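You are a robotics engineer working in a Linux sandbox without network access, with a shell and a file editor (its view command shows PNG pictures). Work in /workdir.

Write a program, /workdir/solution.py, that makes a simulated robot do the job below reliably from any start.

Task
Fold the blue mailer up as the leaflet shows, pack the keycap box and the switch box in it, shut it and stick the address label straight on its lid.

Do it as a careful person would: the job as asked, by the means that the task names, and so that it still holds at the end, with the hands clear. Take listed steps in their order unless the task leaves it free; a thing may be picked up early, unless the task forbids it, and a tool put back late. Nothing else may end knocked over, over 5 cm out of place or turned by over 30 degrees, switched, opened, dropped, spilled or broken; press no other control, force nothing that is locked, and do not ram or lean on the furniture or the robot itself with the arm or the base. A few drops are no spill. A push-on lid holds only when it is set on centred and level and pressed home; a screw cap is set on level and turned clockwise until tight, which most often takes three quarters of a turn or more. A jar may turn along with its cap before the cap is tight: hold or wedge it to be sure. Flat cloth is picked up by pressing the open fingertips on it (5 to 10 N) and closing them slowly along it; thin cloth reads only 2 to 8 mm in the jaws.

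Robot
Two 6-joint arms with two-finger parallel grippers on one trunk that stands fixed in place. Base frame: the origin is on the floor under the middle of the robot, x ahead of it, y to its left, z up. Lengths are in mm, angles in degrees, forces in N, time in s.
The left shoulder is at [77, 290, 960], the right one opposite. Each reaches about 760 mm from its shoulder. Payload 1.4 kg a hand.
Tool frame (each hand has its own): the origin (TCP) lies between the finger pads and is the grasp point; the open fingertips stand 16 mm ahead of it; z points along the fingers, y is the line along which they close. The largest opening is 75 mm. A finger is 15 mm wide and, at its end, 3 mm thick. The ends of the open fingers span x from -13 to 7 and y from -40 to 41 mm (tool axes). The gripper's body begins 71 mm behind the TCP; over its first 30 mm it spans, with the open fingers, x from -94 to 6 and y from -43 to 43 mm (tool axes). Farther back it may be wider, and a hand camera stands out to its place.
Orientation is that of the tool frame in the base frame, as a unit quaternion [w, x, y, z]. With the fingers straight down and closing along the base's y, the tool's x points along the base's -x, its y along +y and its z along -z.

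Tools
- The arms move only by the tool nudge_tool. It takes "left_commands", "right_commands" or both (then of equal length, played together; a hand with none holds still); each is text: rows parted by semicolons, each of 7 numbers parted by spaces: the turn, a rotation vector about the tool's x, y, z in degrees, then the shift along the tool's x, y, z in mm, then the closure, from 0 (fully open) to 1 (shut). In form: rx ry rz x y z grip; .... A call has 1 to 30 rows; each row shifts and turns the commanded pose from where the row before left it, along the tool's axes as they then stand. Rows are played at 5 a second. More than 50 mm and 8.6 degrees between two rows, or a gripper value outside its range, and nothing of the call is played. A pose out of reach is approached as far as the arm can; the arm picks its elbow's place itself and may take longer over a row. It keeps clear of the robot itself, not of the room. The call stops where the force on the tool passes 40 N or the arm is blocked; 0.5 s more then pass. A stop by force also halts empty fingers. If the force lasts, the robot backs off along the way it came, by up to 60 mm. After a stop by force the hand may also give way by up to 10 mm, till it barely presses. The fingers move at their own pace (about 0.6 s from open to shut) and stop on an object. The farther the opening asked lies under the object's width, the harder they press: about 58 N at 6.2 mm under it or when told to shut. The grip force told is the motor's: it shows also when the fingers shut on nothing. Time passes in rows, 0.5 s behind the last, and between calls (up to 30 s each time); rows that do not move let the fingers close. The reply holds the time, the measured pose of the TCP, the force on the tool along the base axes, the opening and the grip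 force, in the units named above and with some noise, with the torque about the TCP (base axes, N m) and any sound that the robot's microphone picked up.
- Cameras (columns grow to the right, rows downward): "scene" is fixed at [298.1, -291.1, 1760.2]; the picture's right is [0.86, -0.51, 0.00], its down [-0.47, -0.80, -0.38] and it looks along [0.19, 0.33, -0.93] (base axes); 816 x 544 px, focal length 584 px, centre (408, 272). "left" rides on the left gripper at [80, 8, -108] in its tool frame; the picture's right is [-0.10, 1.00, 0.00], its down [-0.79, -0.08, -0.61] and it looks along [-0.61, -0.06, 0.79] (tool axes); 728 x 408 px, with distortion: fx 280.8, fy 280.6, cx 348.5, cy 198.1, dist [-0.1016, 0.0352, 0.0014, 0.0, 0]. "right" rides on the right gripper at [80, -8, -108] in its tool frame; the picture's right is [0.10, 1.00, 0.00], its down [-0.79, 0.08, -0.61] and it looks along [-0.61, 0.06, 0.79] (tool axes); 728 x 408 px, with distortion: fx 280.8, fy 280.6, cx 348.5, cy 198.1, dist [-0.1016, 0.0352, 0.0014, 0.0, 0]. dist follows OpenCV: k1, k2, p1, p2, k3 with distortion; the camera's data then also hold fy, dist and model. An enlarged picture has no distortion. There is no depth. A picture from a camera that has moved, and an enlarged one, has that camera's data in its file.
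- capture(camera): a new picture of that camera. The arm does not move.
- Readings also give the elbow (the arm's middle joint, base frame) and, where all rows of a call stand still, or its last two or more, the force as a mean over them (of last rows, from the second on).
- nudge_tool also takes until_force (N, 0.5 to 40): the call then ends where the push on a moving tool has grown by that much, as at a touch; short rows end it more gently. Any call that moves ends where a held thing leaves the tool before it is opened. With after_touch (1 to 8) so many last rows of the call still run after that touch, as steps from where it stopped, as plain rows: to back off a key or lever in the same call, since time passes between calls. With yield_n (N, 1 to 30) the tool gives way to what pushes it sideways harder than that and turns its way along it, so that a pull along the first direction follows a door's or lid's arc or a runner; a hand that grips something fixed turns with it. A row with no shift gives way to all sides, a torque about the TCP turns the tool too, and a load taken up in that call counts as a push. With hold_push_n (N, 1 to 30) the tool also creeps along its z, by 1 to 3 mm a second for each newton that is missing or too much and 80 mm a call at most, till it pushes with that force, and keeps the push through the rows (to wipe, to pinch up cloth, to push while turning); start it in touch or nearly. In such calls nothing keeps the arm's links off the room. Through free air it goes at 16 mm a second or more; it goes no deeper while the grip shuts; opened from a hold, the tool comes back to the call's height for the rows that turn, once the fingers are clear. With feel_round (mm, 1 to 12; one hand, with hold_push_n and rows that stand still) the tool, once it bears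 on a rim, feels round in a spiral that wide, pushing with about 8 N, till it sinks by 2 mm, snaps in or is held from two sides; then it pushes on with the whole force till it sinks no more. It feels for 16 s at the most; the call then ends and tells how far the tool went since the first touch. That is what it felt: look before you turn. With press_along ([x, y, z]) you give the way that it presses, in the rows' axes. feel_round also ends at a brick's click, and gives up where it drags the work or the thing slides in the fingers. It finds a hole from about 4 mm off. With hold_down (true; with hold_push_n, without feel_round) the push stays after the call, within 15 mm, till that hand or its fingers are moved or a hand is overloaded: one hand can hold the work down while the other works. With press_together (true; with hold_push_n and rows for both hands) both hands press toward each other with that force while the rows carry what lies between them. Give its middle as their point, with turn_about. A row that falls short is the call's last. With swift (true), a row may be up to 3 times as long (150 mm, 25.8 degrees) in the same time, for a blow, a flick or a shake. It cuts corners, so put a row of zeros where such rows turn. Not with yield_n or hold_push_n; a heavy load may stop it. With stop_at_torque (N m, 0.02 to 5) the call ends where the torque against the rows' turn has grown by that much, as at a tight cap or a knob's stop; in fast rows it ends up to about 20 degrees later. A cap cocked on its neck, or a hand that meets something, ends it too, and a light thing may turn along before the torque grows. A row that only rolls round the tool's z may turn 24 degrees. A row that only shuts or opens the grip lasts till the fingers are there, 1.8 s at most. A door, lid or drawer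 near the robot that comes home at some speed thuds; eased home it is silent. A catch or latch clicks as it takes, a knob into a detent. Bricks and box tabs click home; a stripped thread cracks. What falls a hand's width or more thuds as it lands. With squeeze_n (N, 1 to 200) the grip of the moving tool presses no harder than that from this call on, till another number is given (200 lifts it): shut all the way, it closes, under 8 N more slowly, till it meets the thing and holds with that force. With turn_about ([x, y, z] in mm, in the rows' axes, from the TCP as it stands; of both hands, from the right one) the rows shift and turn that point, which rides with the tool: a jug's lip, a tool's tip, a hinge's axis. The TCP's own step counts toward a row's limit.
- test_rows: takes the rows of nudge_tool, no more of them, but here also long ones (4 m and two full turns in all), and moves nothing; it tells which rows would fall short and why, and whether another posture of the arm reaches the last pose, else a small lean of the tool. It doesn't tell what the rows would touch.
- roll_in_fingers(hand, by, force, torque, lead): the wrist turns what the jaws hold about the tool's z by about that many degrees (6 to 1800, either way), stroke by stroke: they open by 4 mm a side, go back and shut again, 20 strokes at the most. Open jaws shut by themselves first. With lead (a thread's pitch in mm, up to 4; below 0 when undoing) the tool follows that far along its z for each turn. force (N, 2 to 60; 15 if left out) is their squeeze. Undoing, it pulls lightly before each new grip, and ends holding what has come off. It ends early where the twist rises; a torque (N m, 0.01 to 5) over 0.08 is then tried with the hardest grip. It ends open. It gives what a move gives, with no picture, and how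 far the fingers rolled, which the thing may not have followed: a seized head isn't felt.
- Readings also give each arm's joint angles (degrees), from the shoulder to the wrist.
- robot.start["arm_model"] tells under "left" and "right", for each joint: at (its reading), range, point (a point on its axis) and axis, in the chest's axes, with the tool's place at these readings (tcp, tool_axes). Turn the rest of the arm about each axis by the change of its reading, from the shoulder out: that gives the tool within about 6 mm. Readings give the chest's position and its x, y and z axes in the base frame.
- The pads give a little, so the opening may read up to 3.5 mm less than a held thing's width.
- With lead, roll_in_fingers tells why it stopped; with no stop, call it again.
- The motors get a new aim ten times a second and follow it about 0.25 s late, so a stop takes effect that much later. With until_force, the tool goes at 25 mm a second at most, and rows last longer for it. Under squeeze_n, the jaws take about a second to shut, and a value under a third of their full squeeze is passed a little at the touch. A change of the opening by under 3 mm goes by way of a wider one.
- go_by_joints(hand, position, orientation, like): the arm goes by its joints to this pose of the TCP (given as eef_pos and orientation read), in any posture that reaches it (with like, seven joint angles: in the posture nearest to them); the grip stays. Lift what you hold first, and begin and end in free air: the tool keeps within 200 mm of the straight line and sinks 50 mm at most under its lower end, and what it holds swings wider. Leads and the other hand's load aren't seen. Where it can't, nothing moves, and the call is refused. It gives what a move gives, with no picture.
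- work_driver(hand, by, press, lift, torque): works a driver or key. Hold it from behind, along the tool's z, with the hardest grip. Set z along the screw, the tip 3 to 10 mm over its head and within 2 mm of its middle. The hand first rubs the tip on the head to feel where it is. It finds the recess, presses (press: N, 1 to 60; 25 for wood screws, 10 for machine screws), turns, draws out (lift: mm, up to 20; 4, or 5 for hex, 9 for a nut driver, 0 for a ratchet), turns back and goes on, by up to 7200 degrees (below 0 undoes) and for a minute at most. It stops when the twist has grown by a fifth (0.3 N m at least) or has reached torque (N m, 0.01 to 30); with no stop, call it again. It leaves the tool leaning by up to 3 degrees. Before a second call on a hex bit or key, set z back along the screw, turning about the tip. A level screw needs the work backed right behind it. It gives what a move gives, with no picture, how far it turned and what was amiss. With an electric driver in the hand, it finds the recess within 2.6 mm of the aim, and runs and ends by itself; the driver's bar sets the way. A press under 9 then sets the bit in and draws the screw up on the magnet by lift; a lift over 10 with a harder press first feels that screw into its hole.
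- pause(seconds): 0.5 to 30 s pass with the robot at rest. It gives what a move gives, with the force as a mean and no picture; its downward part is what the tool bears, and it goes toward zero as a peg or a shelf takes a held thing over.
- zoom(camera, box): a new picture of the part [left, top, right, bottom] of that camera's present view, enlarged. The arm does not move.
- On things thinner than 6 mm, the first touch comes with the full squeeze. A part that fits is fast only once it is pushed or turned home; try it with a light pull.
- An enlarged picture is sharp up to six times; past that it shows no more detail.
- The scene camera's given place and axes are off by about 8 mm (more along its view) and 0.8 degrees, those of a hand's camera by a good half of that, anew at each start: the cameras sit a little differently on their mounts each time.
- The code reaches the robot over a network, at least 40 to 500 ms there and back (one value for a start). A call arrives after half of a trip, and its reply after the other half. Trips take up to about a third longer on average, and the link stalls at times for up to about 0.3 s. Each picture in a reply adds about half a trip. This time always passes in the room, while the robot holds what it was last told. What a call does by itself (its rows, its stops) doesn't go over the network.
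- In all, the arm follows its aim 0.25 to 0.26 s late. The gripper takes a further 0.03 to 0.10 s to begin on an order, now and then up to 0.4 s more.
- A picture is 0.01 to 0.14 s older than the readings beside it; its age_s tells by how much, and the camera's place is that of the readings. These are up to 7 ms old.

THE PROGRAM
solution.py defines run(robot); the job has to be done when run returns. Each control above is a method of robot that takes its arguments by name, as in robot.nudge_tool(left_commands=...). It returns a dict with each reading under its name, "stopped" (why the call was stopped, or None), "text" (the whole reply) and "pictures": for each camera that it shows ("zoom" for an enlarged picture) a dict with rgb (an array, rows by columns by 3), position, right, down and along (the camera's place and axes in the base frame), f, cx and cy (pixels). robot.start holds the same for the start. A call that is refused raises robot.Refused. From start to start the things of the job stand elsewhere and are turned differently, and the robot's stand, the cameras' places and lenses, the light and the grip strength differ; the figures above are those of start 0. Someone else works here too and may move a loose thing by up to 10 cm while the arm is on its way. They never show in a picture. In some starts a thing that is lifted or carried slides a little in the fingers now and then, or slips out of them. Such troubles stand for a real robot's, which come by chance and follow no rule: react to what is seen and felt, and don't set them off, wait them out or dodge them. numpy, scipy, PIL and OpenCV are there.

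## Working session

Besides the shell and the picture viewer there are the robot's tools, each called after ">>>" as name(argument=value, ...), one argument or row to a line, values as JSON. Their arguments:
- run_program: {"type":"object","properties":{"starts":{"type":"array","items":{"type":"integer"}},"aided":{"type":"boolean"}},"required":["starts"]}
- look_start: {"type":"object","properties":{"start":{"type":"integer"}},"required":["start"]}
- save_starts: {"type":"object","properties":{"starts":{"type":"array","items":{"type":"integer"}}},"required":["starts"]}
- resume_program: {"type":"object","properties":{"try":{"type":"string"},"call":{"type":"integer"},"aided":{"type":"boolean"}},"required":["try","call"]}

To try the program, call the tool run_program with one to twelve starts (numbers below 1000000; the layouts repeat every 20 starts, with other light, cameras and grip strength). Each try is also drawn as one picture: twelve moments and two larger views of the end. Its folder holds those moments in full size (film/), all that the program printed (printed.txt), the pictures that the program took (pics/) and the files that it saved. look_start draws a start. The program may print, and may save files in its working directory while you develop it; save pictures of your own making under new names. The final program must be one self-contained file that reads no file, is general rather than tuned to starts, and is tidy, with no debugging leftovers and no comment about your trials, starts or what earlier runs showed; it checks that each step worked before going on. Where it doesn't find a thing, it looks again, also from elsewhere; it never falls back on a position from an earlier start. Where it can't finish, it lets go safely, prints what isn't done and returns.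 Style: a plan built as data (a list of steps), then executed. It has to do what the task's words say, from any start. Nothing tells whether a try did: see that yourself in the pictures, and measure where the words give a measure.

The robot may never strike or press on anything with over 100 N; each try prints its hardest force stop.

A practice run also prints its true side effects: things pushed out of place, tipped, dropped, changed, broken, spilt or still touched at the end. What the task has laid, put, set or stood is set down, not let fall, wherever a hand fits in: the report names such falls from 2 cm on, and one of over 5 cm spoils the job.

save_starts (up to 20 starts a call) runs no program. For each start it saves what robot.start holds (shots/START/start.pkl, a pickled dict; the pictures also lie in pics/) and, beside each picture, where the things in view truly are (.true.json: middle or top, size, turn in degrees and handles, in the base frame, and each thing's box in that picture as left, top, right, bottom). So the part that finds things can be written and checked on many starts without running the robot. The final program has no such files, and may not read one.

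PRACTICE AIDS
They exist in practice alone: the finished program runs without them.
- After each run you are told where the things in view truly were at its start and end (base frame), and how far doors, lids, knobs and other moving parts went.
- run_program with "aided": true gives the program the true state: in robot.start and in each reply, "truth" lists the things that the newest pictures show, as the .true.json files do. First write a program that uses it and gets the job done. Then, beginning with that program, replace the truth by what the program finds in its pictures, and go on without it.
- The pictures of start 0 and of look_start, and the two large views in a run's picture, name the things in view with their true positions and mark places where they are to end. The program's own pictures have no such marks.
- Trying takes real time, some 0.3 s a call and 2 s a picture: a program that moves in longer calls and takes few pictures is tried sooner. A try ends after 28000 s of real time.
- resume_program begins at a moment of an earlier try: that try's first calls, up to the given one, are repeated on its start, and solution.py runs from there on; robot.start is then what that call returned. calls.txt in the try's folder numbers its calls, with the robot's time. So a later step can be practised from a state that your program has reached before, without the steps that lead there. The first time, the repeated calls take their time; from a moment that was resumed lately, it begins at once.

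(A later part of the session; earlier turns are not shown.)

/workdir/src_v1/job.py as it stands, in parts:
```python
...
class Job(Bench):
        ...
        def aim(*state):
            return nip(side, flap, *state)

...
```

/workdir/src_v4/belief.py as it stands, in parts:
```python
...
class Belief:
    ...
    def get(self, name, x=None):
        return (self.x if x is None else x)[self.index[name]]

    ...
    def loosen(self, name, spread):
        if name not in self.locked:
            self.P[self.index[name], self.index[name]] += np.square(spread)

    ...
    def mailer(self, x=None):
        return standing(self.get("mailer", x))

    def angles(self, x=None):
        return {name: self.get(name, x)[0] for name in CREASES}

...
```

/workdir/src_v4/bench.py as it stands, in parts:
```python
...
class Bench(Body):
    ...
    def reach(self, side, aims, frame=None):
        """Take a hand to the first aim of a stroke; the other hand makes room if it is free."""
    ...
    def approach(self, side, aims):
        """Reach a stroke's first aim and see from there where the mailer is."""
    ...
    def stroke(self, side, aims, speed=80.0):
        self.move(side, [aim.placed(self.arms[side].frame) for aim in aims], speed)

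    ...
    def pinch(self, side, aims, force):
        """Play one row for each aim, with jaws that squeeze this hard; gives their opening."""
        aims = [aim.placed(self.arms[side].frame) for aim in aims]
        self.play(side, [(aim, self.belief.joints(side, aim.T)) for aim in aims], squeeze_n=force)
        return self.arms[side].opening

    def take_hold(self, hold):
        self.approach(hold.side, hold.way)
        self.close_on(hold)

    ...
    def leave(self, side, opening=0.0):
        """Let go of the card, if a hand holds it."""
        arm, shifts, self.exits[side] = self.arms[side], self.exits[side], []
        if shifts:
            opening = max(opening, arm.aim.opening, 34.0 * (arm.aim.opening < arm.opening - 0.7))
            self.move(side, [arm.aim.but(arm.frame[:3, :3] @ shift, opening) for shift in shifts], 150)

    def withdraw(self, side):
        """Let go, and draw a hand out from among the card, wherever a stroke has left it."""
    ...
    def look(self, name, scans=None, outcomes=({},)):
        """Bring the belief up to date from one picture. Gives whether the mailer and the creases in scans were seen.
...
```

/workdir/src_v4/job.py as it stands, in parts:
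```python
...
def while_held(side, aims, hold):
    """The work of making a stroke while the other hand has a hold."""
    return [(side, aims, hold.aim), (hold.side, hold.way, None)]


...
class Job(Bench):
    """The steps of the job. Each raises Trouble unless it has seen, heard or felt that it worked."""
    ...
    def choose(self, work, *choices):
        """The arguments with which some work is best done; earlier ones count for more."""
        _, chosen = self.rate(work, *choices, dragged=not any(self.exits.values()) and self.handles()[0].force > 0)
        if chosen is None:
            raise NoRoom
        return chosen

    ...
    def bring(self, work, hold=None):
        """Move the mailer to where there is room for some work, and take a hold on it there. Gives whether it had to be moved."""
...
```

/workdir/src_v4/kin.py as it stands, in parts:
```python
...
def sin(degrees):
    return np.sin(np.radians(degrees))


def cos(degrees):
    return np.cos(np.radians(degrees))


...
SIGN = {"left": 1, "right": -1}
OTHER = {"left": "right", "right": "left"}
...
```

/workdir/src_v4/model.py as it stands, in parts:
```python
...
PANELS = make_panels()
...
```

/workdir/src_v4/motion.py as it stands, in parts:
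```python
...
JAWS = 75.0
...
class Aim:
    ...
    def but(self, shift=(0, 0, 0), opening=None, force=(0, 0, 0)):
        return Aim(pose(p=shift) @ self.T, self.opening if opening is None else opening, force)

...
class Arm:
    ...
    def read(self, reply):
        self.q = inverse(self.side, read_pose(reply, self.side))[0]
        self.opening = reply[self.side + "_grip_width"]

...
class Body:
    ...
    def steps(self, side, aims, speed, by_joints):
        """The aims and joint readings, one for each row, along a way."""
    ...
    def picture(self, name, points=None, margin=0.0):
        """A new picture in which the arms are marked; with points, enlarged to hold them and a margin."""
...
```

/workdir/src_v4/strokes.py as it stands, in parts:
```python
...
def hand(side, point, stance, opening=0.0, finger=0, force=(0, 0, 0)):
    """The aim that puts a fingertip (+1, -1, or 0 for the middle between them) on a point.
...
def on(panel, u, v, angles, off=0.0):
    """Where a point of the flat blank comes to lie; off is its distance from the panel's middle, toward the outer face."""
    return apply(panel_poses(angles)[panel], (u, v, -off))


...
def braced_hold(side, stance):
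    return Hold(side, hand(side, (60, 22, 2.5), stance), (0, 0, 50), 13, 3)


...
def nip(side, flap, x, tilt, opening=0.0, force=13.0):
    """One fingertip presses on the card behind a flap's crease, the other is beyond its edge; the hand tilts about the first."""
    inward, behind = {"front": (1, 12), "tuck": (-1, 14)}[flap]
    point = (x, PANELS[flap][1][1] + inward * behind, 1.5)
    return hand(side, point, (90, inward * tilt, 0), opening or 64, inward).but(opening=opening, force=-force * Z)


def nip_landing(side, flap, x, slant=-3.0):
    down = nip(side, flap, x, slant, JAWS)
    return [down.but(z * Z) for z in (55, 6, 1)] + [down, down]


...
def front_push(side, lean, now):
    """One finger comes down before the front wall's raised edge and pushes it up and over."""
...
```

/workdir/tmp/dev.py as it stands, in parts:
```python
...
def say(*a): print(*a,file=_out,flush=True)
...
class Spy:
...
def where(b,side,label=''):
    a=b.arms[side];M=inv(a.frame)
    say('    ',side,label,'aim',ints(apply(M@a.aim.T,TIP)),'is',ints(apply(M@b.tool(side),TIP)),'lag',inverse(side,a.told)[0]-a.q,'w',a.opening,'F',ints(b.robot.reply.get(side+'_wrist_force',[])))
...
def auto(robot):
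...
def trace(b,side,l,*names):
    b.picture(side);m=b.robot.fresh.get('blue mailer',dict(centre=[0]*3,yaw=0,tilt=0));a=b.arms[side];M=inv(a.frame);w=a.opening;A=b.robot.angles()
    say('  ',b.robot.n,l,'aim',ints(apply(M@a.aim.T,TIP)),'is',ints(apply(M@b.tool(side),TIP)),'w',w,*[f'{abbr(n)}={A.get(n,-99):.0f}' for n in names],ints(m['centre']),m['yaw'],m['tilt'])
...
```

View /workdir/tmp/a.png

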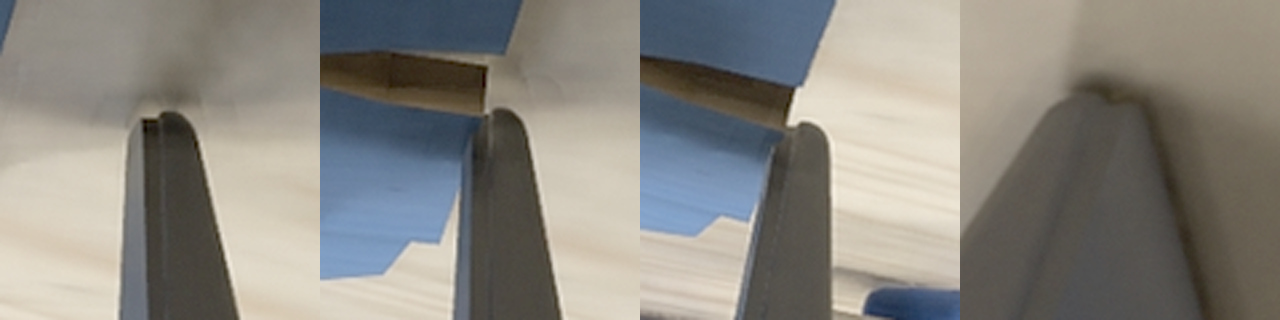

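```bash
cd /workdir && cat > tmp/r.py <<'E'
def run(robot):
    global PINCH
    PINCH=0
    b,i=auto(robot)
    flap='front'
    def work(tilt, x, side):
        return [(side, nip_landing(side, flap, x)[::3] + [nip(side, flap, x, tilt)], None)]
    tilt, x, side = b.choose(work, (22,), (25, -25), SIGN)
    b.bring(work(tilt, x, side));b.approach(side, nip_landing(side, flap, x))
    up=nip_landing(side,flap,x)[0];out=[]
    for O in([60,60],[59],[58,57],[56,55,54,53],[52,51,50,49,48,47,46,45]):
        t=b.robot.t;w=b.pinch(side,[up.but(opening=o) for o in O],200);out.append((O[-1],w,round(b.robot.t-t,1)))
    say('RES air',out)
    for mode,first,rate,sq in [('R',1.5,.7,200),('R',3.1,.5,200),('Q',0,0,200),('R',1.5,.7,25),('O',68,1.5,200),('O',66,1,200),('K',0,0,0),('R',1.5,.7,200)]:
        slant=-3
        landing=nip_landing(side,flap,x,slant)
        b.arms[side].frame=b.belief.mailer();b.stroke(side,landing,100);out=[]
        def go(T,O,sq):
            w=b.pinch(side,[nip(side,flap,x,t).but(opening=o,force=-13*Z) for t,o in zip(T,O)],sq);r=b.robot.reply;F=r[side+'_wrist_force'][2];g=r[side+'_grip_force']
            b.picture(side);out.append(f"{T[-1]}:{w:.1f}/{b.robot.angles().get(flap,-9):.0f}(F{F:.0f},g{g:.0f})");return w
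        T=[-1,1,3,5,7,9,11]
        if mode=='O': w=go([-3]+T,first-rate*np.arange(8),sq)
        else:
            w=go([-3]*2,[0,0],7)
            if mode=='R': w=go(T,w-first-rate*np.arange(7),sq)
            if mode=='Q': w=go(T,w-np.array([3.2]*4+[6.4]*3),sq)
            if mode=='K':
                for t,s in zip((1,4,7,11),(9,11,13,15)): w=go([t]*2,[0,0],s)
        b.stroke(side,[nip(side,flap,x,T[-1]).but(3*Z,min(w+10,75)),nip(side,flap,x,T[-1]).but(15*Z,75),landing[0]],150)
        b.belief.loosen('mailer',(5,5,2));b.look(side)
        say('RES',flap,mode,first,rate,sq,*out,'rest',round(b.robot.angles().get(flap,-9),1))
E
./mk tmp/r.py
```

```text
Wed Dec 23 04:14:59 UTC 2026
```

>>> resume_program(
  try="119_start20",
  call=33,
  aided=true,
)

```text
start 20: the program ran to its end; ended at 131 s after 71 calls; force stops 0; side effects: none; picture: runs/123_start20/film.png
truly, at the start (base frame, mm): blue mailer middle [442.0, 79.0, 741.0], turned -122.0 degrees; keycap box middle [621.0, 276.0, 748.0], turned -135.0 degrees; blue mailer inside top [445.0, 77.0, 743.0], turned -122.0 degrees; switch box middle [464.0, -206.0, 748.0], turned -98.0 degrees; address label middle [579.0, -156.0, 815.0], turned -110.0 degrees; blue mailer front wall middle [375.0, 121.0, 741.0], turned to 0.0 degrees (shut 90.0, open 0.0); blue mailer left front ear middle [429.0, 204.0, 741.0], turned to -0.0 degrees (shut 90.0, open 0.0); blue mailer left outer wall middle [500.0, 171.0, 741.0], turned to -0.0 degrees (shut 90.0, open 0.0); blue mailer right front ear middle [323.0, 37.0, 741.0], turned to -0.0 degrees (shut 90.0, open 0.0); blue mailer left wall top middle [517.0, 198.0, 741.0], turned to -0.0 degrees (shut 90.0, open 0.0); blue mailer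 left inner wall middle [534.0, 224.0, 741.0], turned to -0.0 degrees (shut 90.0, open 0.0); blue mailer right outer wall middle [383.0, -13.0, 741.0], turned to -0.0 degrees (shut 90.0, open 0.0); blue mailer left back ear middle [560.0, 121.0, 741.0], turned to 0.0 degrees (shut 90.0, open 0.0); blue mailer back wall middle [508.0, 37.0, 741.0], turned to -0.0 degrees (shut 90.0, open 0.0); blue mailer right wall top middle [366.0, -40.0, 741.0], turned to -0.0 degrees (shut 90.0, open 0.0); red plug middle [443.0, 414.0, 748.0], turned 90.0 degrees
truly, at the end (base frame, mm): blue mailer middle [431.0, 90.0, 742.0], turned -123.0 degrees; keycap box middle [621.0, 276.0, 748.0], turned -135.0 degrees; blue mailer inside top [434.0, 88.0, 743.0], turned -123.0 degrees; switch box middle [464.0, -206.0, 748.0], turned -98.0 degrees; address label middle [579.0, -156.0, 815.0], turned -110.0 degrees; blue mailer front wall middle [365.0, 133.0, 742.0], turned to 0.8 degrees (shut 90.0, open 0.0); blue mailer left front ear middle [420.0, 215.0, 742.0], turned to 0.0 degrees (shut 90.0, open 0.0); blue mailer left outer wall middle [490.0, 182.0, 742.0], turned to 0.2 degrees (shut 90.0, open 0.0); blue mailer right front ear middle [312.0, 50.0, 742.0], turned to 0.0 degrees (shut 90.0, open 0.0); blue mailer right outer wall middle [371.0, -1.0, 742.0], turned to 0.1 degrees (shut 90.0, open 0.0); blue mailer back wall middle [497.0, 47.0, 741.0], turned to -0.0 degrees (shut 90.0, open 0.0); blue mailer left inner wall middle [524.0, 234.0, 742.0], turned to -0.0 degrees (shut 90.0, open 0.0); blue mailer left back ear middle [550.0, 131.0, 742.0], turned to 0.0 degrees (shut 90.0, open 0.0); blue mailer right wall top middle [354.0, -28.0, 742.0], turned to -0.0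 degrees (shut 90.0, open 0.0); blue mailer right back ear middle [442.0, -35.0, 742.0], turned to 0.0 degrees (shut 90.0, open 0.0); blue mailer right inner wall middle [337.0, -54.0, 742.0], turned to 0.0 degrees (shut 90.0, open 0.0)
truly, parts that move: blue mailer front wall turns from 90 (shut) to 0 (open) degrees: 0 at the start, 0 to 4.4 on the way, 0.8 at the end; blue mailer left front ear turns from 90 (shut) to 0 (open) degrees: -0 at the start, -0 to -0 on the way, 0 at the end; blue mailer left outer wall turns from 90 (shut) to 0 (open) degrees: -0 at the start, -0 to 0.3 on the way, 0.2 at the end; blue mailer right front ear turns from 90 (shut) to 0 (open) degrees: -0 at the start, -0 to -0 on the way, 0 at the end; blue mailer left wall top turns from 90 (shut) to 0 (open) degrees: -0 at the start, -0 to -0 on the way, -0 at the end; blue mailer left inner wall turns from 90 (shut) to 0 (open) degrees: -0 at the start, -0 to -0 on the way, -0 at the end; blue mailer right outer wall turns from 90 (shut) to 0 (open) degrees: -0 at the start, -0 to 0.2 on the way, 0.1 at the end; blue mailer left back ear turns from 90 (shut) to 0 (open) degrees: 0 at the start, 0 to 0 on the way, 0 at the end
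```

```bash
cd /workdir; grep "RES\|!" runs/123*/log.txt
```

```text
RES air [(60, 60.0, 1.3), (59, 59.0, 1.3), (57, 56.8, 1.1), (53, 52.8, 2.1), (45, 44.8, 2.8)]
RES front R 1.5 0.7 200 -3:63.7/0(F11,g3) 11:57.5/1(F13,g0) rest 0.6
RES front R 3.1 0.5 200 -3:62.7/1(F10,g0) 11:56.7/1(F13,g0) rest 1.0
RES front Q 0 0 200 -3:63.4/1(F12,g6) 11:56.9/0(F13,g0) rest 0.2
RES front R 1.5 0.7 25 -3:62.2/0(F13,g5) 11:56.1/0(F12,g0) rest 0.4
RES front O 68 1.5 200 11:57.4/0(F11,g0) rest 0.4
RES front O 66 1 200 11:58.9/0(F13,g0) rest 0.4
RES front K 0 0 0 -3:64.3/0(F12,g5) 1:59.6/4(F12,g9) 4:45.7/0(F9,g0) 7:27.6/0(F6,g1) 11:2.2/0(F6,g0) rest 0.3
RES front R 1.5 0.7 200 -3:63.4/0(F11,g9) 11:57.1/1(F13,g0) rest 0.8
```

```bash
cd /workdir && cat > tmp/r.py <<'E'
def edge_lift(side,lean,P,t0,follow,angles):
    def at(a,force=(0,0,0),gap=0.,up=0.):
        return hand(side,on("front",-22,-107.1-gap,{"front":a},1.5)+(0,0,up+3*sin(lean)),(90,t0+follow*a,lean),JAWS if t0<-8 else 0,-1,force)
    land=[at(0,gap=9,up=45),at(0,gap=9,up=5),at(0,(0,0,-3),9),at(0,(0,3,-3)),at(0,(0,P,-3))]
    return land,[at(a,P*np.array([0,cos(a),-sin(a)])+min(a/5,3)*np.array([0,sin(a),cos(a)])) for a in angles],[at(angles[-1],gap=9),land[0]]
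def run(robot):
    global PINCH
    PINCH=0
    b,i=auto(robot);flap='front'
    def work(stance, lean, side):
        return while_held(side, front_push(side, lean, 0)[::2], braced_hold(OTHER[side], stance))
    stance, lean, side = b.choose(work, ((15, 48, 5), (0, 36, -5)), (16, 28), SIGN)
    b.bring(work(stance, lean, side), braced_hold(OTHER[side], stance))
    for P,t0,follow in [(4,0,1),(6,0,1),(6,0,0),(6,-15,0),(8,0,1),(6,10,0)]:
        land,arc,out=edge_lift(side,lean,P,t0,follow,(4,8,12,17))
        b.approach(side,land);b.stroke(side,land,60);say('RES',P,t0,follow);trace(b,side,'land','front')
        for a in arc:
            b.stroke(side,[a],60);trace(b,side,'','front')
        b.stroke(side,out,150)
E
./mk tmp/r.py
```

```text
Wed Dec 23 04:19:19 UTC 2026
```

>>> resume_program(
  try="119_start20",
  call=33,
  aided=true,
)

```text
start 20: the program crashed; ended at 88 s after 43 calls; force stops 0; side effects: none; picture: runs/124_start20/film.png
truly, at the start (base frame, mm): blue mailer middle [442.0, 79.0, 741.0], turned -122.0 degrees; keycap box middle [621.0, 276.0, 748.0], turned -135.0 degrees; blue mailer inside top [445.0, 77.0, 743.0], turned -122.0 degrees; switch box middle [464.0, -206.0, 748.0], turned -98.0 degrees; address label middle [579.0, -156.0, 815.0], turned -110.0 degrees; blue mailer front wall middle [375.0, 121.0, 741.0], turned to 0.0 degrees (shut 90.0, open 0.0); blue mailer left front ear middle [429.0, 204.0, 741.0], turned to -0.0 degrees (shut 90.0, open 0.0); blue mailer left outer wall middle [500.0, 171.0, 741.0], turned to -0.0 degrees (shut 90.0, open 0.0); blue mailer right front ear middle [323.0, 37.0, 741.0], turned to -0.0 degrees (shut 90.0, open 0.0); blue mailer left wall top middle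 [517.0, 198.0, 741.0], turned to -0.0 degrees (shut 90.0, open 0.0); blue mailer left inner wall middle [534.0, 224.0, 741.0], turned to -0.0 degrees (shut 90.0, open 0.0); blue mailer right outer wall middle [383.0, -13.0, 741.0], turned to -0.0 degrees (shut 90.0, open 0.0); blue mailer left back ear middle [560.0, 121.0, 741.0], turned to 0.0 degrees (shut 90.0, open 0.0); blue mailer back wall middle [508.0, 37.0, 741.0], turned to -0.0 degrees (shut 90.0, open 0.0); blue mailer right wall top middle [366.0, -40.0, 741.0], turned to -0.0 degrees (shut 90.0, open 0.0); red plug middle [443.0, 414.0, 748.0], turned 90.0 degrees
truly, at the end (base frame, mm): blue mailer middle [446.0, 81.0, 742.0], turned -123.0 degrees; keycap box middle [621.0, 276.0, 748.0], turned -135.0 degrees; blue mailer inside top [449.0, 79.0, 743.0], turned -123.0 degrees; switch box middle [464.0, -206.0, 748.0], turned -98.0 degrees; address label middle [579.0, -156.0, 815.0], turned -110.0 degrees; blue mailer right outer wall middle [386.0, -10.0, 742.0], turned to 0.1 degrees (shut 90.0, open 0.0); blue mailer front wall middle [380.0, 124.0, 742.0], turned to 0.5 degrees (shut 90.0, open 0.0); blue mailer right back ear middle [457.0, -44.0, 742.0], turned to 0.0 degrees (shut 90.0, open 0.0); blue mailer right wall top middle [369.0, -37.0, 742.0], turned to -0.0 degrees (shut 90.0, open 0.0); blue mailer right front ear middle [327.0, 41.0, 742.0], turned to 0.0 degrees (shut 90.0, open 0.0); blue mailer back wall middle [512.0, 37.0, 742.0], turned to 0.1 degrees (shut 90.0, open 0.0); blue mailer right inner wall middle [352.0, -63.0, 742.0], turned to -0.0 degrees (shut 90.0, open 0.0); blue mailer left front ear middle [436.0, 206.0, 742.0], turned to -0.0 degrees (shut 90.0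, open 0.0); blue mailer right lid wing middle [528.0, -80.0, 742.0], turned to 0.0 degrees (shut 90.0, open 0.0); blue mailer lid middle [577.0, -5.0, 742.0], turned to 0.1 degrees (shut 90.0, open 0.0); blue mailer left outer wall middle [506.0, 172.0, 742.0], turned to 0.0 degrees (shut 90.0, open 0.0)
truly, parts that move: blue mailer front wall turns from 90 (shut) to 0 (open) degrees: 0 at the start, 0 to 13.3 on the way, 0.5 at the end; blue mailer left front ear turns from 90 (shut) to 0 (open) degrees: -0 at the start, -0 to -0 on the way, -0 at the end; blue mailer left outer wall turns from 90 (shut) to 0 (open) degrees: -0 at the start, -0 to 0.1 on the way, 0 at the end; blue mailer right front ear turns from 90 (shut) to 0 (open) degrees: -0 at the start, -0 to 0.1 on the way, 0 at the end; blue mailer left wall top turns from 90 (shut) to 0 (open) degrees: -0 at the start, -0 to -0 on the way, -0 at the end; blue mailer left inner wall turns from 90 (shut) to 0 (open) degrees: -0 at the start, -0 to -0 on the way, -0 at the end; blue mailer right outer wall turns from 90 (shut) to 0 (open) degrees: -0 at the start, -0 to 0.1 on the way, 0.1 at the end; blue mailer left back ear turns from 90 (shut) to 0 (open) degrees: 0 at the start, 0 to 0 on the way, 0 at the end
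Traceback (most recent call last):
  File "solution.py", line 2518, in run
    b.stroke(side,[a],60);trace(b,side,'','front')
    ~~~~~~~~^^^^^^^^^^^^^
  File "solution.py", line 1458, in stroke
    self.move(side, [aim.placed(self.arms[side].frame) for aim in aims], speed)
    ~~~~~~~~~^^^^^^^^^^^^^^^^^^^^^^^^^^^^^^^^^^^^^^^^^^^^^^^^^^^^^^^^^^^^^^^^^^
  File "solution.py", line 1002, in move
    self.play(side, self.steps(side, aims, speed, by_joints))
    ~~~~~~~~~^^^^^^^^^^^^^^^^^^^^^^^^^^^^^^^^^^^^^^^^^^^^^^^^
  File "solution.py", line 997, in play
    raise Stopped(f"the {side} arm was stopped ({why})")
<run_path>.Stopped: the left arm was stopped (stopped in row 1 (left hand): the arm was blocked; the commanded pose is now the measured one)
```

```bash
cd /workdir; cat runs/124*/log.txt
```

```text
   chose ((15,48,5),16,'left')
  34 l 95-0 437,76,-122 err -5,-3,0 
   site 440,85,-122 16
  37 s 207-0 437,79,-122 err -6,-3,1 
  41 r 98-0 437,79,-122 err -6,-3,1 
  44 l 85-0 437,79,-122 err -6,-3,1 
RES 4 0 1
   46 land aim 22,-107,-1 is 20,-106,0 w 0.2 front=0 443,82,741 -123.0 0
   48  aim 22,-107,3 is 20,-106,3 w 0.2 front=2 443,82,741 -123.0 0
   50  aim 22,-107,7 is 20,-105,7 w 0.2 front=6 443,82,741 -123.0 0
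   52  aim 22,-106,11 is 21,-72,17 w 0.2 front=0 443,82,741 -123.0 0
   54  aim 22,-105,16 is 22,-63,19 w 0.2 front=0 443,82,741 -123.0 0
  57 l 96-0 437,79,-122 err -6,-3,1 
RES 6 0 1
   59 land aim 22,-107,-1 is 18,-104,-1 w 0.2 front=-0 445,81,741 -123.0 0
   61  aim 22,-107,3 is 18,-104,2 w 0.2 front=2 445,81,741 -123.0 0
   63  aim 22,-107,7 is 18,-104,6 w 0.2 front=6 445,81,741 -123.0 0
   65  aim 22,-106,11 is 18,-103,10 w 0.2 front=10 445,81,741 -123.0 0
   67  aim 22,-105,16 is 18,-103,14 w 0.2 front=13 445,81,742 -123.0 0
  70 l 99-0 438,79,-122 err -7,-2,1 
RES 6 0 0
   72 land aim 22,-107,-1 is 17,-105,-0 w 0.2 front=0 446,81,741 -123.0 0
   74  aim 22,-107,3 is 17,-104,3 w 0.2 front=2 446,81,741 -123.0 0
   ! 75 ['stopped in row 1 (left hand): the arm was blocked; the commanded pose is now the measured one']
```

```bash
cd /workdir && python3 - <<'E'
s=open('tmp/r.py').read()
s=s[:s.index('    for P,t0,follow in')]+'''    for P,t0,follow,lean in [(5,0,1,16),(6,0,1,16),(7,0,1,16),(8.5,0,1,16),(10,0,1,16),(6.5,0,0,16),(6.5,-15,0,16),(6.5,10,0,16),(6.5,0,1,28),(6.5,0,1,0)]:
        land,arc,out=edge_lift(side,lean,P,t0,follow,(4,8,13,19))
        try:
            if not b.arms[OTHER[side]].aim.force.any(): b.leave(OTHER[side]);b.take_hold(braced_hold(OTHER[side], stance))
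            b.approach(side,land);b.stroke(side,land+arc,60)
        except Trouble as e: say('T',e)
        trace(b,side,f'RES {P} {t0} {follow} {lean}','front');where(b,side)
        b.stroke(side,out,150)
'''
open('tmp/r.py','w').write(s)
E
./mk tmp/r.py
```

```text
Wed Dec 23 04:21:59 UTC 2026
```

>>> resume_program(
  try="119_start20",
  call=33,
  aided=true,
)

```text
start 20: the program ran to its end; ended at 143 s after 68 calls; force stops 1, the hardest at 40 N; side effects: post box is still touched; picture: runs/125_start20/film.png
truly, at the start (base frame, mm): blue mailer middle [442.0, 79.0, 741.0], turned -122.0 degrees; keycap box middle [621.0, 276.0, 748.0], turned -135.0 degrees; blue mailer inside top [445.0, 77.0, 743.0], turned -122.0 degrees; switch box middle [464.0, -206.0, 748.0], turned -98.0 degrees; address label middle [579.0, -156.0, 815.0], turned -110.0 degrees; blue mailer front wall middle [375.0, 121.0, 741.0], turned to 0.0 degrees (shut 90.0, open 0.0); blue mailer left front ear middle [429.0, 204.0, 741.0], turned to -0.0 degrees (shut 90.0, open 0.0); blue mailer left outer wall middle [500.0, 171.0, 741.0], turned to -0.0 degrees (shut 90.0, open 0.0); blue mailer right front ear middle [323.0, 37.0, 741.0], turned to -0.0 degrees (shut 90.0, open 0.0); blue mailer left wall top middle [517.0, 198.0, 741.0], turned to -0.0 degrees (shut 90.0, open 0.0); blue mailer left inner wall middle [534.0, 224.0, 741.0], turned to -0.0 degrees (shut 90.0, open 0.0); blue mailer right outer wall middle [383.0, -13.0, 741.0], turned to -0.0 degrees (shut 90.0, open 0.0); blue mailer left back ear middle [560.0, 121.0, 741.0], turned to 0.0 degrees (shut 90.0, open 0.0); blue mailer back wall middle [508.0, 37.0, 741.0], turned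 to -0.0 degrees (shut 90.0, open 0.0); blue mailer right wall top middle [366.0, -40.0, 741.0], turned to -0.0 degrees (shut 90.0, open 0.0); red plug middle [443.0, 414.0, 748.0], turned 90.0 degrees
truly, at the end (base frame, mm): blue mailer middle [456.0, 78.0, 741.0], turned -124.0 degrees; keycap box middle [621.0, 276.0, 748.0], turned -135.0 degrees; blue mailer inside top [459.0, 76.0, 743.0], turned -124.0 degrees; switch box middle [464.0, -206.0, 748.0], turned -98.0 degrees; address label middle [579.0, -156.0, 815.0], turned -110.0 degrees; blue mailer right outer wall middle [395.0, -12.0, 742.0], turned to 0.4 degrees (shut 90.0, open 0.0); blue mailer right wall top middle [378.0, -39.0, 742.0], turned to -0.0 degrees (shut 90.0, open 0.0); blue mailer right back ear middle [466.0, -47.0, 742.0], turned to 0.1 degrees (shut 90.0, open 0.0); blue mailer front wall middle [390.0, 122.0, 742.0], turned to 0.1 degrees (shut 90.0, open 0.0); blue mailer right front ear middle [336.0, 39.0, 742.0], turned to 0.1 degrees (shut 90.0, open 0.0); blue mailer right inner wall middle [361.0, -65.0, 742.0], turned to -0.0 degrees (shut 90.0, open 0.0); blue mailer back wall middle [522.0, 35.0, 742.0], turned to 0.0 degrees (shut 90.0, open 0.0); blue mailer right lid wing middle [537.0, -83.0, 742.0], turned to 0.0 degrees (shut 90.0, open 0.0); blue mailer left front ear middle [446.0, 204.0, 742.0], turned to 0.0 degrees (shut 90.0, open 0.0); blue mailer lid middle [586.0, -8.0, 742.0], turned to -0.0 degrees (shut 90.0, open 0.0); blue mailer left outer wall middle [516.0, 169.0, 742.0], turned to 0.0 degrees (shut 90.0, open 0.0)
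truly, parts that move: blue mailer front wall turns from 90 (shut) to 0 (open) degrees: 0 at the start, 0 to 14.4 on the way, 0.1 at the end; blue mailer left front ear turns from 90 (shut) to 0 (open) degrees: -0 at the start, -0 to -0 on the way, 0 at the end; blue mailer left outer wall turns from 90 (shut) to 0 (open) degrees: -0 at the start, -0 to 0.1 on the way, 0 at the end; blue mailer right front ear turns from 90 (shut) to 0 (open) degrees: -0 at the start, -0 to 0.1 on the way, 0.1 at the end; blue mailer left wall top turns from 90 (shut) to 0 (open) degrees: -0 at the start, -0 to -0 on the way, -0 at the end; blue mailer left inner wall turns from 90 (shut) to 0 (open) degrees: -0 at the start, -0 to -0 on the way, -0 at the end; blue mailer right outer wall turns from 90 (shut) to 0 (open) degrees: -0 at the start, -0 to 0.4 on the way, 0.4 at the end; blue mailer left back ear turns from 90 (shut) to 0 (open) degrees: 0 at the start, 0 to 0 on the way, 0 at the end
```

```bash
cd /workdir; grep -v "^  [0-9]* [lrs] " runs/125*/log.txt | sed 's/left  aim.*lag/lag/'
```

```text
   chose ((15,48,5),16,'left')
   site 440,85,-122 16
   46 RES 5 0 1 16 aim 22,-105,18 is 21,-58,19 w 0.1 front=0 445,81,741 -123.0 0
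     lag [-0.   0.9 -1.2  0.6 -0.4 -0.6] w 0.1 F 
   ! 50 ['stopped in row 7 (left hand): the force on the tool passed its limit at 40 N (the readings are from after the stop); the commanded pose is now the measured one']
T the left arm was stopped (stopped in row 7 (left hand): the force on the tool passed its limit at 40 N (the readings are from after the stop); the commanded pose is now the measured one)
   51 RES 6 0 1 16 aim 23,-121,-0 is 23,-121,-0 w 0.1 front=0 445,81,742 -123.0 0
     lag [0. 0. 0. 0. 0. 0.] w 0.1 F 
   RESET 54 right [-0.4 -0.   0.2 -1.5 -1.4  0.4]
   RESET 59 left [-0.1 -0.7  0.2 -0.3  0.  -0.2]
   64 RES 7 0 1 16 aim 22,-105,18 is 22,-38,20 w 0.1 front=0 448,81,741 -123.0 0
     lag [-0.1  0.6 -0.4  0.3 -0.1  0. ] w 0.1 F 
   69 RES 8.5 0 1 16 aim 22,-105,18 is 20,-101,15 w 0.1 front=14 449,80,741 -123.0 0
     lag [ -0.   -0.8  -3.1 -11.6  -0.5  -2.3] w 0.1 F 
   74 RES 10 0 1 16 aim 22,-105,18 is 22,-11,23 w 0.1 front=0 450,80,741 -123.0 0
     lag [-0.1  0.7 -0.6  0.6 -0.  -0. ] w 0.1 F 
   79 RES 6.5 0 0 16 aim 22,-105,18 is 19,-101,14 w 0.1 front=13 452,80,741 -124.0 0
     lag [-0.2 -2.4 -2.9 -8.8 -0.1 -1.6] w 0.1 F 
   84 RES 6.5 -15 0 16 aim 22,-68,28 is 19,-6,61 w 74.7 front=0 452,80,741 -124.0 0
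     lag [ 0.  -0.8 -0.6  0.5 -0.2 -0.3] w 74.7 F 
   89 RES 6.5 10 0 16 aim 22,-105,18 is 21,-100,14 w 0.1 front=11 453,79,741 -124.0 0
     lag [ 0.1 -2.3 -2.9 -8.4 -0.1 -1.6] w 0.1 F 
   94 RES 6.5 0 1 28 aim 22,-105,18 is 21,-99,16 w 0.1 front=12 455,79,741 -124.0 0
     lag [ 0.3 -0.4 -2.8 -7.5 -0.8 -1.4] w 0.1 F 
   99 RES 6.5 0 1 0 aim 22,-105,17 is 25,-45,20 w 0.1 front=0 456,78,741 -124.0 0
     lag [-0.1  0.9 -0.6  0.2 -0.4  0.2] w 0.1 F 
```

```bash
cd /workdir && cat > tmp/r.py <<'E'
def nip2(side, flap, x, tilt, lean, opening=0.0, force=13.0):
    inward, behind = {"front": (1, 14), "tuck": (-1, 18)}[flap]
    point = (x, PANELS[flap][1][1] + inward * behind, 1.5+3*sin(lean))
    return hand(side, point, (90, inward * tilt, lean), opening or 66, inward).but(opening=opening, force=-force * Z)
def run(robot):
    global PINCH
    PINCH=0
    b=Job(Spy(robot));steps(b,0,3,1)
    flap='front'
    def work(tilt, x, side):
        return [(side, nip_landing(side, flap, x)[::3] + [nip(side, flap, x, tilt)], None)]
    tilt, x, side = b.choose(work, (22,18), (25, -25), SIGN)
    b.bring(work(tilt, x, side));b.approach(side, nip_landing(side, flap, x))
    for mode,lean,s0 in [('K',0,7),('K',12,7),('K',0,8),('K',12,8),('K',0,6),('K',-8,7),('F',0,20),('F',12,20),('F',0,9),('F',12,9)]:
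      try:
        slant=-2;down=nip2(side,flap,x,slant,lean,75);landing=[down.but(z * Z) for z in (55, 6, 1)] + [down, down]
        b.arms[side].frame=b.belief.mailer();b.stroke(side,landing,100);out=[]
        def go(T,sq):
            w=b.pinch(side,[nip2(side,flap,x,t,lean) for t in T],sq);r=b.robot.reply;F=r[side+'_wrist_force'][2];g=r[side+'_grip_force'];out.append(f"{w:.1f}g{g:.0f}");return w,g
        for k in range(3):
            w,g=go([slant]*2,s0 if mode=='K' else 7)
            if g>4: break
        out.append('|')
        if mode=='K':
            for j,t in enumerate((1,4,7,10,12)):
                w,g=go([t],s0+.2*(j+1))
                if w<50: break
        else: t=12;go([t],s0)
        b.picture(side);out.append(f"-> {b.robot.angles().get(flap,-9):.0f}")
        b.stroke(side,[nip2(side,flap,x,t,lean).but(3*Z,min(w+10,75)),nip2(side,flap,x,t,lean).but(15*Z,75),landing[0]],150)
      except Trouble as e: say('RES T',e);b.withdraw(side);b.reach(side,landing)
      b.belief.loosen('mailer',(5,5,2));b.look(side)
      say('RES',side[0],mode,lean,s0,*out,'rest',round(b.robot.angles().get(flap,-9),1))
E
./mk tmp/r.py
```

```text
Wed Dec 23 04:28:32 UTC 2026
```

>>> run_program(
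  starts=[20,25,32],
  aided=true,
)

```text
start 20: the program ran to its end; ended at 136 s after 104 calls; force stops 0; side effects: none; picture: runs/126_start20/film.png
truly, at the start (base frame, mm): blue mailer middle [442.0, 79.0, 741.0], turned -122.0 degrees; keycap box middle [621.0, 276.0, 748.0], turned -135.0 degrees; blue mailer inside top [445.0, 77.0, 743.0], turned -122.0 degrees; switch box middle [464.0, -206.0, 748.0], turned -98.0 degrees; address label middle [579.0, -156.0, 815.0], turned -110.0 degrees; blue mailer front wall middle [375.0, 121.0, 741.0], turned to 0.0 degrees (shut 90.0, open 0.0); blue mailer left front ear middle [429.0, 204.0, 741.0], turned to -0.0 degrees (shut 90.0, open 0.0); blue mailer left outer wall middle [500.0, 171.0, 741.0], turned to -0.0 degrees (shut 90.0, open 0.0); blue mailer right front ear middle [323.0, 37.0, 741.0], turned to -0.0 degrees (shut 90.0, open 0.0); blue mailer left wall top middle [517.0, 198.0, 741.0], turned to -0.0 degrees (shut 90.0, open 0.0); blue mailer left inner wall middle [534.0, 224.0, 741.0], turned to -0.0 degrees (shut 90.0, open 0.0); blue mailer right outer wall middle [383.0, -13.0, 741.0], turned to -0.0 degrees (shut 90.0, open 0.0); blue mailer left back ear middle [560.0, 121.0, 741.0], turned to 0.0 degrees (shut 90.0, open 0.0); blue mailer back wall middle [508.0, 37.0, 741.0], turned to -0.0 degrees (shut 90.0, open 0.0); blue mailer right wall top middle [366.0, -40.0, 741.0], turned to -0.0 degrees (shut 90.0, open 0.0); red plug middle [443.0, 414.0, 748.0], turned 90.0 degrees
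truly, at the end (base frame, mm): blue mailer middle [418.0, 109.0, 742.0], turned -124.0 degrees; keycap box middle [621.0, 276.0, 748.0], turned -135.0 degrees; blue mailer inside top [421.0, 107.0, 743.0], turned -124.0 degrees; switch box middle [464.0, -206.0, 748.0], turned -98.0 degrees; address label middle [579.0, -156.0, 815.0], turned -110.0 degrees; blue mailer front wall middle [352.0, 153.0, 743.0], turned to 2.2 degrees (shut 90.0, open 0.0); blue mailer left front ear middle [409.0, 234.0, 743.0], turned to 0.4 degrees (shut 90.0, open 0.0); blue mailer left outer wall middle [479.0, 199.0, 742.0], turned to 0.1 degrees (shut 90.0, open 0.0); blue mailer right front ear middle [298.0, 70.0, 743.0], turned to 0.2 degrees (shut 90.0, open 0.0); blue mailer back wall middle [483.0, 65.0, 742.0], turned to -0.0 degrees (shut 90.0, open 0.0); blue mailer right outer wall middle [357.0, 19.0, 742.0], turned to 0.2 degrees (shut 90.0, open 0.0); blue mailer left inner wall middle [514.0, 251.0, 742.0], turned to -0.0 degrees (shut 90.0, open 0.0); blue mailer left back ear middle [537.0, 147.0, 742.0], turned to 0.0 degrees (shut 90.0, open 0.0); blue mailer right wall top middle [339.0, -8.0, 742.0], turned to -0.0 degrees (shut 90.0, open 0.0); blue mailer right back ear middle [427.0, -16.0, 742.0], turned to 0.2 degrees (shut 90.0, open 0.0); blue mailer right inner wall middle [321.0, -33.0, 742.0], turned to -0.0 degrees (shut 90.0, open 0.0)
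truly, parts that move: blue mailer front wall turns from 90 (shut) to 0 (open) degrees: 0 at the start, 0 to 2.2 on the way, 2.2 at the end; blue mailer left front ear turns from 90 (shut) to 0 (open) degrees: -0 at the start, -0 to 0.4 on the way, 0.4 at the end; blue mailer left outer wall turns from 90 (shut) to 0 (open) degrees: -0 at the start, -0 to 0.5 on the way, 0.1 at the end; blue mailer right front ear turns from 90 (shut) to 0 (open) degrees: -0 at the start, -0 to 0.2 on the way, 0.2 at the end; blue mailer left wall top turns from 90 (shut) to 0 (open) degrees: -0 at the start, -0 to -0 on the way, -0 at the end; blue mailer left inner wall turns from 90 (shut) to 0 (open) degrees: -0 at the start, -0 to -0 on the way, -0 at the end; blue mailer right outer wall turns from 90 (shut) to 0 (open) degrees: -0 at the start, -0 to 0.2 on the way, 0.2 at the end; blue mailer left back ear turns from 90 (shut) to 0 (open) degrees: 0 at the start, 0 to 0 on the way, 0 at the end

start 25: the program ran to its end; ended at 157 s after 113 calls; force stops 0; side effects: none; picture: runs/126_start25/film.png
truly, at the start (base frame, mm): blue mailer middle [430.0, -76.0, 741.0], turned -67.0 degrees; keycap box middle [578.0, 202.0, 748.0], turned -137.0 degrees; blue mailer inside top [434.0, -74.0, 743.0], turned -67.0 degrees; switch box middle [422.0, -321.0, 748.0], turned -163.0 degrees; address label middle [590.0, -292.0, 815.0], turned -96.0 degrees; blue mailer left front ear middle [320.0, -16.0, 741.0], turned to -0.0 degrees (shut 90.0, open 0.0); blue mailer left inner wall middle [362.0, 82.0, 741.0], turned to -0.0 degrees (shut 90.0, open 0.0); blue mailer left wall top middle [374.0, 54.0, 741.0], turned to -0.0 degrees (shut 90.0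, open 0.0); blue mailer left outer wall middle [387.0, 24.0, 741.0], turned to -0.0 degrees (shut 90.0, open 0.0); blue mailer front wall middle [358.0, -107.0, 741.0], turned to 0.0 degrees (shut 90.0, open 0.0); blue mailer left back ear middle [462.0, 46.0, 741.0], turned to 0.0 degrees (shut 90.0, open 0.0); blue mailer back wall middle [503.0, -44.0, 741.0], turned to -0.0 degrees (shut 90.0, open 0.0); blue mailer right front ear middle [398.0, -197.0, 741.0], turned to -0.0 degrees (shut 90.0, open 0.0); blue mailer left lid wing middle [539.0, 69.0, 741.0], turned to 0.0 degrees (shut 90.0, open 0.0); blue mailer right outer wall middle [473.0, -176.0, 741.0], turned to -0.0 degrees (shut 90.0, open 0.0); green plug middle [347.0, 338.0, 748.0], turned 90.0 degrees
truly, at the end (base frame, mm): blue mailer middle [429.0, -74.0, 742.0], turned -66.0 degrees; keycap box middle [578.0, 202.0, 748.0], turned -137.0 degrees; blue mailer inside top [433.0, -73.0, 743.0], turned -66.0 degrees; switch box middle [422.0, -321.0, 748.0], turned -163.0 degrees; address label middle [590.0, -292.0, 815.0], turned -96.0 degrees; blue mailer front wall middle [358.0, -106.0, 744.0], turned to 5.4 degrees (shut 90.0, open 0.0); blue mailer right front ear middle [399.0, -196.0, 744.0], turned to 0.0 degrees (shut 90.0, open 0.0); blue mailer right outer wall middle [474.0, -174.0, 742.0], turned to 0.1 degrees (shut 90.0, open 0.0); blue mailer left front ear middle [319.0, -15.0, 744.0], turned to 0.2 degrees (shut 90.0, open 0.0); blue mailer right wall top middle [487.0, -203.0, 742.0], turned to -0.0 degrees (shut 90.0, open 0.0); blue mailer left outer wall middle [385.0, 25.0, 742.0], turned to 0.2 degrees (shut 90.0, open 0.0); blue mailer back wall middle [502.0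, -42.0, 742.0], turned to -0.0 degrees (shut 90.0, open 0.0); blue mailer right inner wall middle [499.0, -231.0, 742.0], turned to -0.0 degrees (shut 90.0, open 0.0); blue mailer right back ear middle [540.0, -133.0, 742.0], turned to 0.1 degrees (shut 90.0, open 0.0); blue mailer left wall top middle [372.0, 54.0, 742.0], turned to -0.0 degrees (shut 90.0, open 0.0); blue mailer left back ear middle [460.0, 47.0, 742.0], turned to 0.0 degrees (shut 90.0, open 0.0)
truly, parts that move: blue mailer left front ear turns from 90 (shut) to 0 (open) degrees: -0 at the start, -0 to 0.2 on the way, 0.2 at the end; blue mailer left inner wall turns from 90 (shut) to 0 (open) degrees: -0 at the start, -0 to -0 on the way, -0 at the end; blue mailer left wall top turns from 90 (shut) to 0 (open) degrees: -0 at the start, -0 to -0 on the way, -0 at the end; blue mailer left outer wall turns from 90 (shut) to 0 (open) degrees: -0 at the start, -0 to 0.2 on the way, 0.2 at the end; blue mailer front wall turns from 90 (shut) to 0 (open) degrees: 0 at the start, 0 to 20.5 on the way, 5.4 at the end; blue mailer left back ear turns from 90 (shut) to 0 (open) degrees: 0 at the start, 0 to 0 on the way, 0 at the end; blue mailer back wall turns from 90 (shut) to 0 (open) degrees: -0 at the start, -0 to 0.1 on the way, -0 at the end; blue mailer right front ear turns from 90 (shut) to 0 (open) degrees: -0 at the start, -0 to -0 on the way, 0 at the end

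start 32: the program ran to its end; ended at 153 s after 121 calls; force stops 0; side effects: none; picture: runs/126_start32/film.png
truly, at the start (base frame, mm): blue mailer middle [474.0, 69.0, 741.0], turned -104.0 degrees; keycap box middle [702.0, 215.0, 748.0], turned -111.0 degrees; blue mailer inside top [478.0, 68.0, 743.0], turned -104.0 degrees; switch box middle [477.0, -209.0, 748.0], turned 69.0 degrees; address label middle [623.0, -270.0, 815.0], turned -67.0 degrees; blue mailer front wall middle [398.0, 89.0, 741.0], turned to 0.0 degrees (shut 90.0, open 0.0); blue mailer right front ear middle [375.0, -8.0, 741.0], turned to -0.0 degrees (shut 90.0, open 0.0); blue mailer left front ear middle [424.0, 184.0, 741.0], turned to -0.0 degrees (shut 90.0, open 0.0); blue mailer right inner wall middle [432.0, -97.0, 741.0], turned to -0.0 degrees (shut 90.0, open 0.0); blue mailer right wall top middle [440.0, -67.0, 741.0], turned to -0.0 degrees (shut 90.0, open 0.0); blue mailer right outer wall middle [447.0, -37.0, 741.0], turned to -0.0 degrees (shut 90.0, open 0.0); blue mailer left outer wall middle [501.0, 175.0, 741.0], turned to -0.0 degrees (shut 90.0, open 0.0); blue mailer left wall top middle [509.0, 206.0, 741.0], turned to -0.0 degrees (shut 90.0, open 0.0); blue mailer left inner wall middle [517.0, 236.0, 741.0], turned to -0.0 degrees (shut 90.0, open 0.0); blue mailer back wall middle [551.0, 50.0, 741.0], turned to -0.0 degrees (shut 90.0, open 0.0); blue mailer right back ear middle [525.0, -46.0, 741.0], turned to 0.0 degrees (shut 90.0, open 0.0)
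truly, at the end (base frame, mm): blue mailer middle [466.0, 74.0, 742.0], turned -105.0 degrees; keycap box middle [702.0, 215.0, 748.0], turned -111.0 degrees; blue mailer inside top [470.0, 73.0, 743.0], turned -105.0 degrees; switch box middle [477.0, -209.0, 748.0], turned 69.0 degrees; address label middle [623.0, -270.0, 815.0], turned -67.0 degrees; blue mailer front wall middle [390.0, 94.0, 745.0], turned to 6.8 degrees (shut 90.0, open 0.0); blue mailer left front ear middle [417.0, 190.0, 745.0], turned to 0.0 degrees (shut 90.0, open 0.0); blue mailer left outer wall middle [495.0, 179.0, 742.0], turned to 0.2 degrees (shut 90.0, open 0.0); blue mailer right front ear middle [365.0, -1.0, 745.0], turned to 0.0 degrees (shut 90.0, open 0.0); blue mailer left wall top middle [503.0, 209.0, 742.0], turned to -0.0 degrees (shut 90.0, open 0.0); blue mailer right outer wall middle [437.0, -31.0, 742.0], turned to 0.3 degrees (shut 90.0, open 0.0); blue mailer back wall middle [542.0, 53.0, 742.0], turned to -0.0 degrees (shut 90.0, open 0.0); blue mailer left inner wall middle [511.0, 239.0, 742.0], turned to -0.0 degrees (shut 90.0, open 0.0); blue mailer left back ear middle [567.0, 148.0, 742.0], turned to 0.0 degrees (shut 90.0, open 0.0); blue mailer right wall top middle [428.0, -62.0, 742.0], turned to -0.0 degrees (shut 90.0, open 0.0); blue mailer right back ear middle [514.0, -42.0, 742.0], turned to 0.0 degrees (shut 90.0, open 0.0)
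truly, parts that move: blue mailer front wall turns from 90 (shut) to 0 (open) degrees: 0 at the start, 0 to 22.2 on the way, 6.8 at the end; blue mailer right front ear turns from 90 (shut) to 0 (open) degrees: -0 at the start, -0 to -0 on the way, 0 at the end; blue mailer left front ear turns from 90 (shut) to 0 (open) degrees: -0 at the start, -0 to -0 on the way, 0 at the end; blue mailer right inner wall turns from 90 (shut) to 0 (open) degrees: -0 at the start, -0 to -0 on the way, -0 at the end; blue mailer right wall top turns from 90 (shut) to 0 (open) degrees: -0 at the start, -0 to -0 on the way, -0 at the end; blue mailer right outer wall turns from 90 (shut) to 0 (open) degrees: -0 at the start, -0 to 0.3 on the way, 0.3 at the end; blue mailer left outer wall turns from 90 (shut) to 0 (open) degrees: -0 at the start, -0 to 0.3 on the way, 0.2 at the end; blue mailer left wall top turns from 90 (shut) to 0 (open) degrees: -0 at the start, -0 to -0 on the way, -0 at the end
```

```bash
cd /workdir; grep -h "RES" runs/126*/log.txt | cut -c1-140
```

```text
RES l K 0 7 65.2g8 | 48.1g0 -> 0 rest 0.1
RES l K 12 7 63.7g12 | 40.0g0 -> 1 rest 0.3
RES l K 0 8 66.4g5 | 53.2g0 35.5g0 -> 0 rest 0.1
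RES l K 12 8 65.5g7 | 55.0g0 39.9g0 -> 0 rest 0.2
RES l K 0 6 63.8g6 | 50.5g0 29.6g1 -> 0 rest 0.3
RES l K -8 7 66.8g8 | 40.1g0 -> 0 rest 0.1
RES l F 0 20 67.3g10 | 44.8g0 -> 1 rest 1.2
RES l F 12 20 67.0g7 | 57.7g0 -> 1 rest 1.1
RES l F 0 9 66.4g9 | 44.3g0 -> 1 rest 1.3
RES l F 12 9 66.1g4 | 37.1g0 -> 2 rest 2.2
RES r K 0 7 67.2g9 | 52.2g0 37.2g0 -> 0 rest 0.1
RES r K 12 7 67.6g8 | 67.5g8 47.5g0 -> 1 rest 0.6
RES r K 0 8 67.2g11 | 67.1g10 66.9g9 66.9g8 66.7g7 66.3g6 -> 17 rest 2.2
RES r K 12 8 66.3g7 | 66.2g6 66.1g6 65.2g7 65.1g6 65.0g5 -> 19 rest 3.8
RES r K 0 6 67.0g7 | 66.9g7 66.9g5 66.4g5 52.1g0 29.4g0 -> 4 rest 3.9
RES r K -8 7 67.3g5 | 62.4g6 62.3g6 62.3g5 59.0g5 55.9g6 -> 18 rest 4.7
RES r F 0 20 64.4g5 | 40.9g0 -> 5 rest 5.3
RES r F 12 20 65.0g10 | 44.3g0 -> 5 rest 5.2
RES r F 0 9 66.6g6 | 49.8g0 -> 5 rest 5.0
RES r F 12 9 64.6g7 | 61.0g6 -> 20 rest 5.4
RES l K 0 7 67.4g8 | 67.3g7 53.2g0 31.9g0 -> 0 rest 0.5
RES l K 12 7 65.9g9 | 65.6g9 65.5g8 65.1g7 65.4g7 64.8g6 -> 17 rest 1.3
RES l K 0 8 66.4g5 | 59.6g10 59.5g9 41.6g0 -> 3 rest 3.2
RES l K 12 8 65.3g8 | 65.0g7 65.0g7 64.9g6 61.8g6 61.7g6 -> 19 rest 3.3
RES l K 0 6 66.7g5 | 66.3g4 66.3g4 63.8g8 63.6g7 63.3g6 -> 19 rest 5.3
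RES l K -8 7 67.8g5 | 67.7g5 67.2g5 67.0g4 66.3g6 65.8g6 -> 22 rest 6.1
RES l F 0 20 65.1g10 | 49.8g0 -> 8 rest 7.4
RES l F 12 20 65.2g9 | 53.8g13 -> 17 rest 7.3
RES l F 0 9 66.8g6 | 58.9g6 -> 20 rest 6.8
RES l F 12 9 64.7g10 | 58.3g6 -> 21 rest 6.8
```

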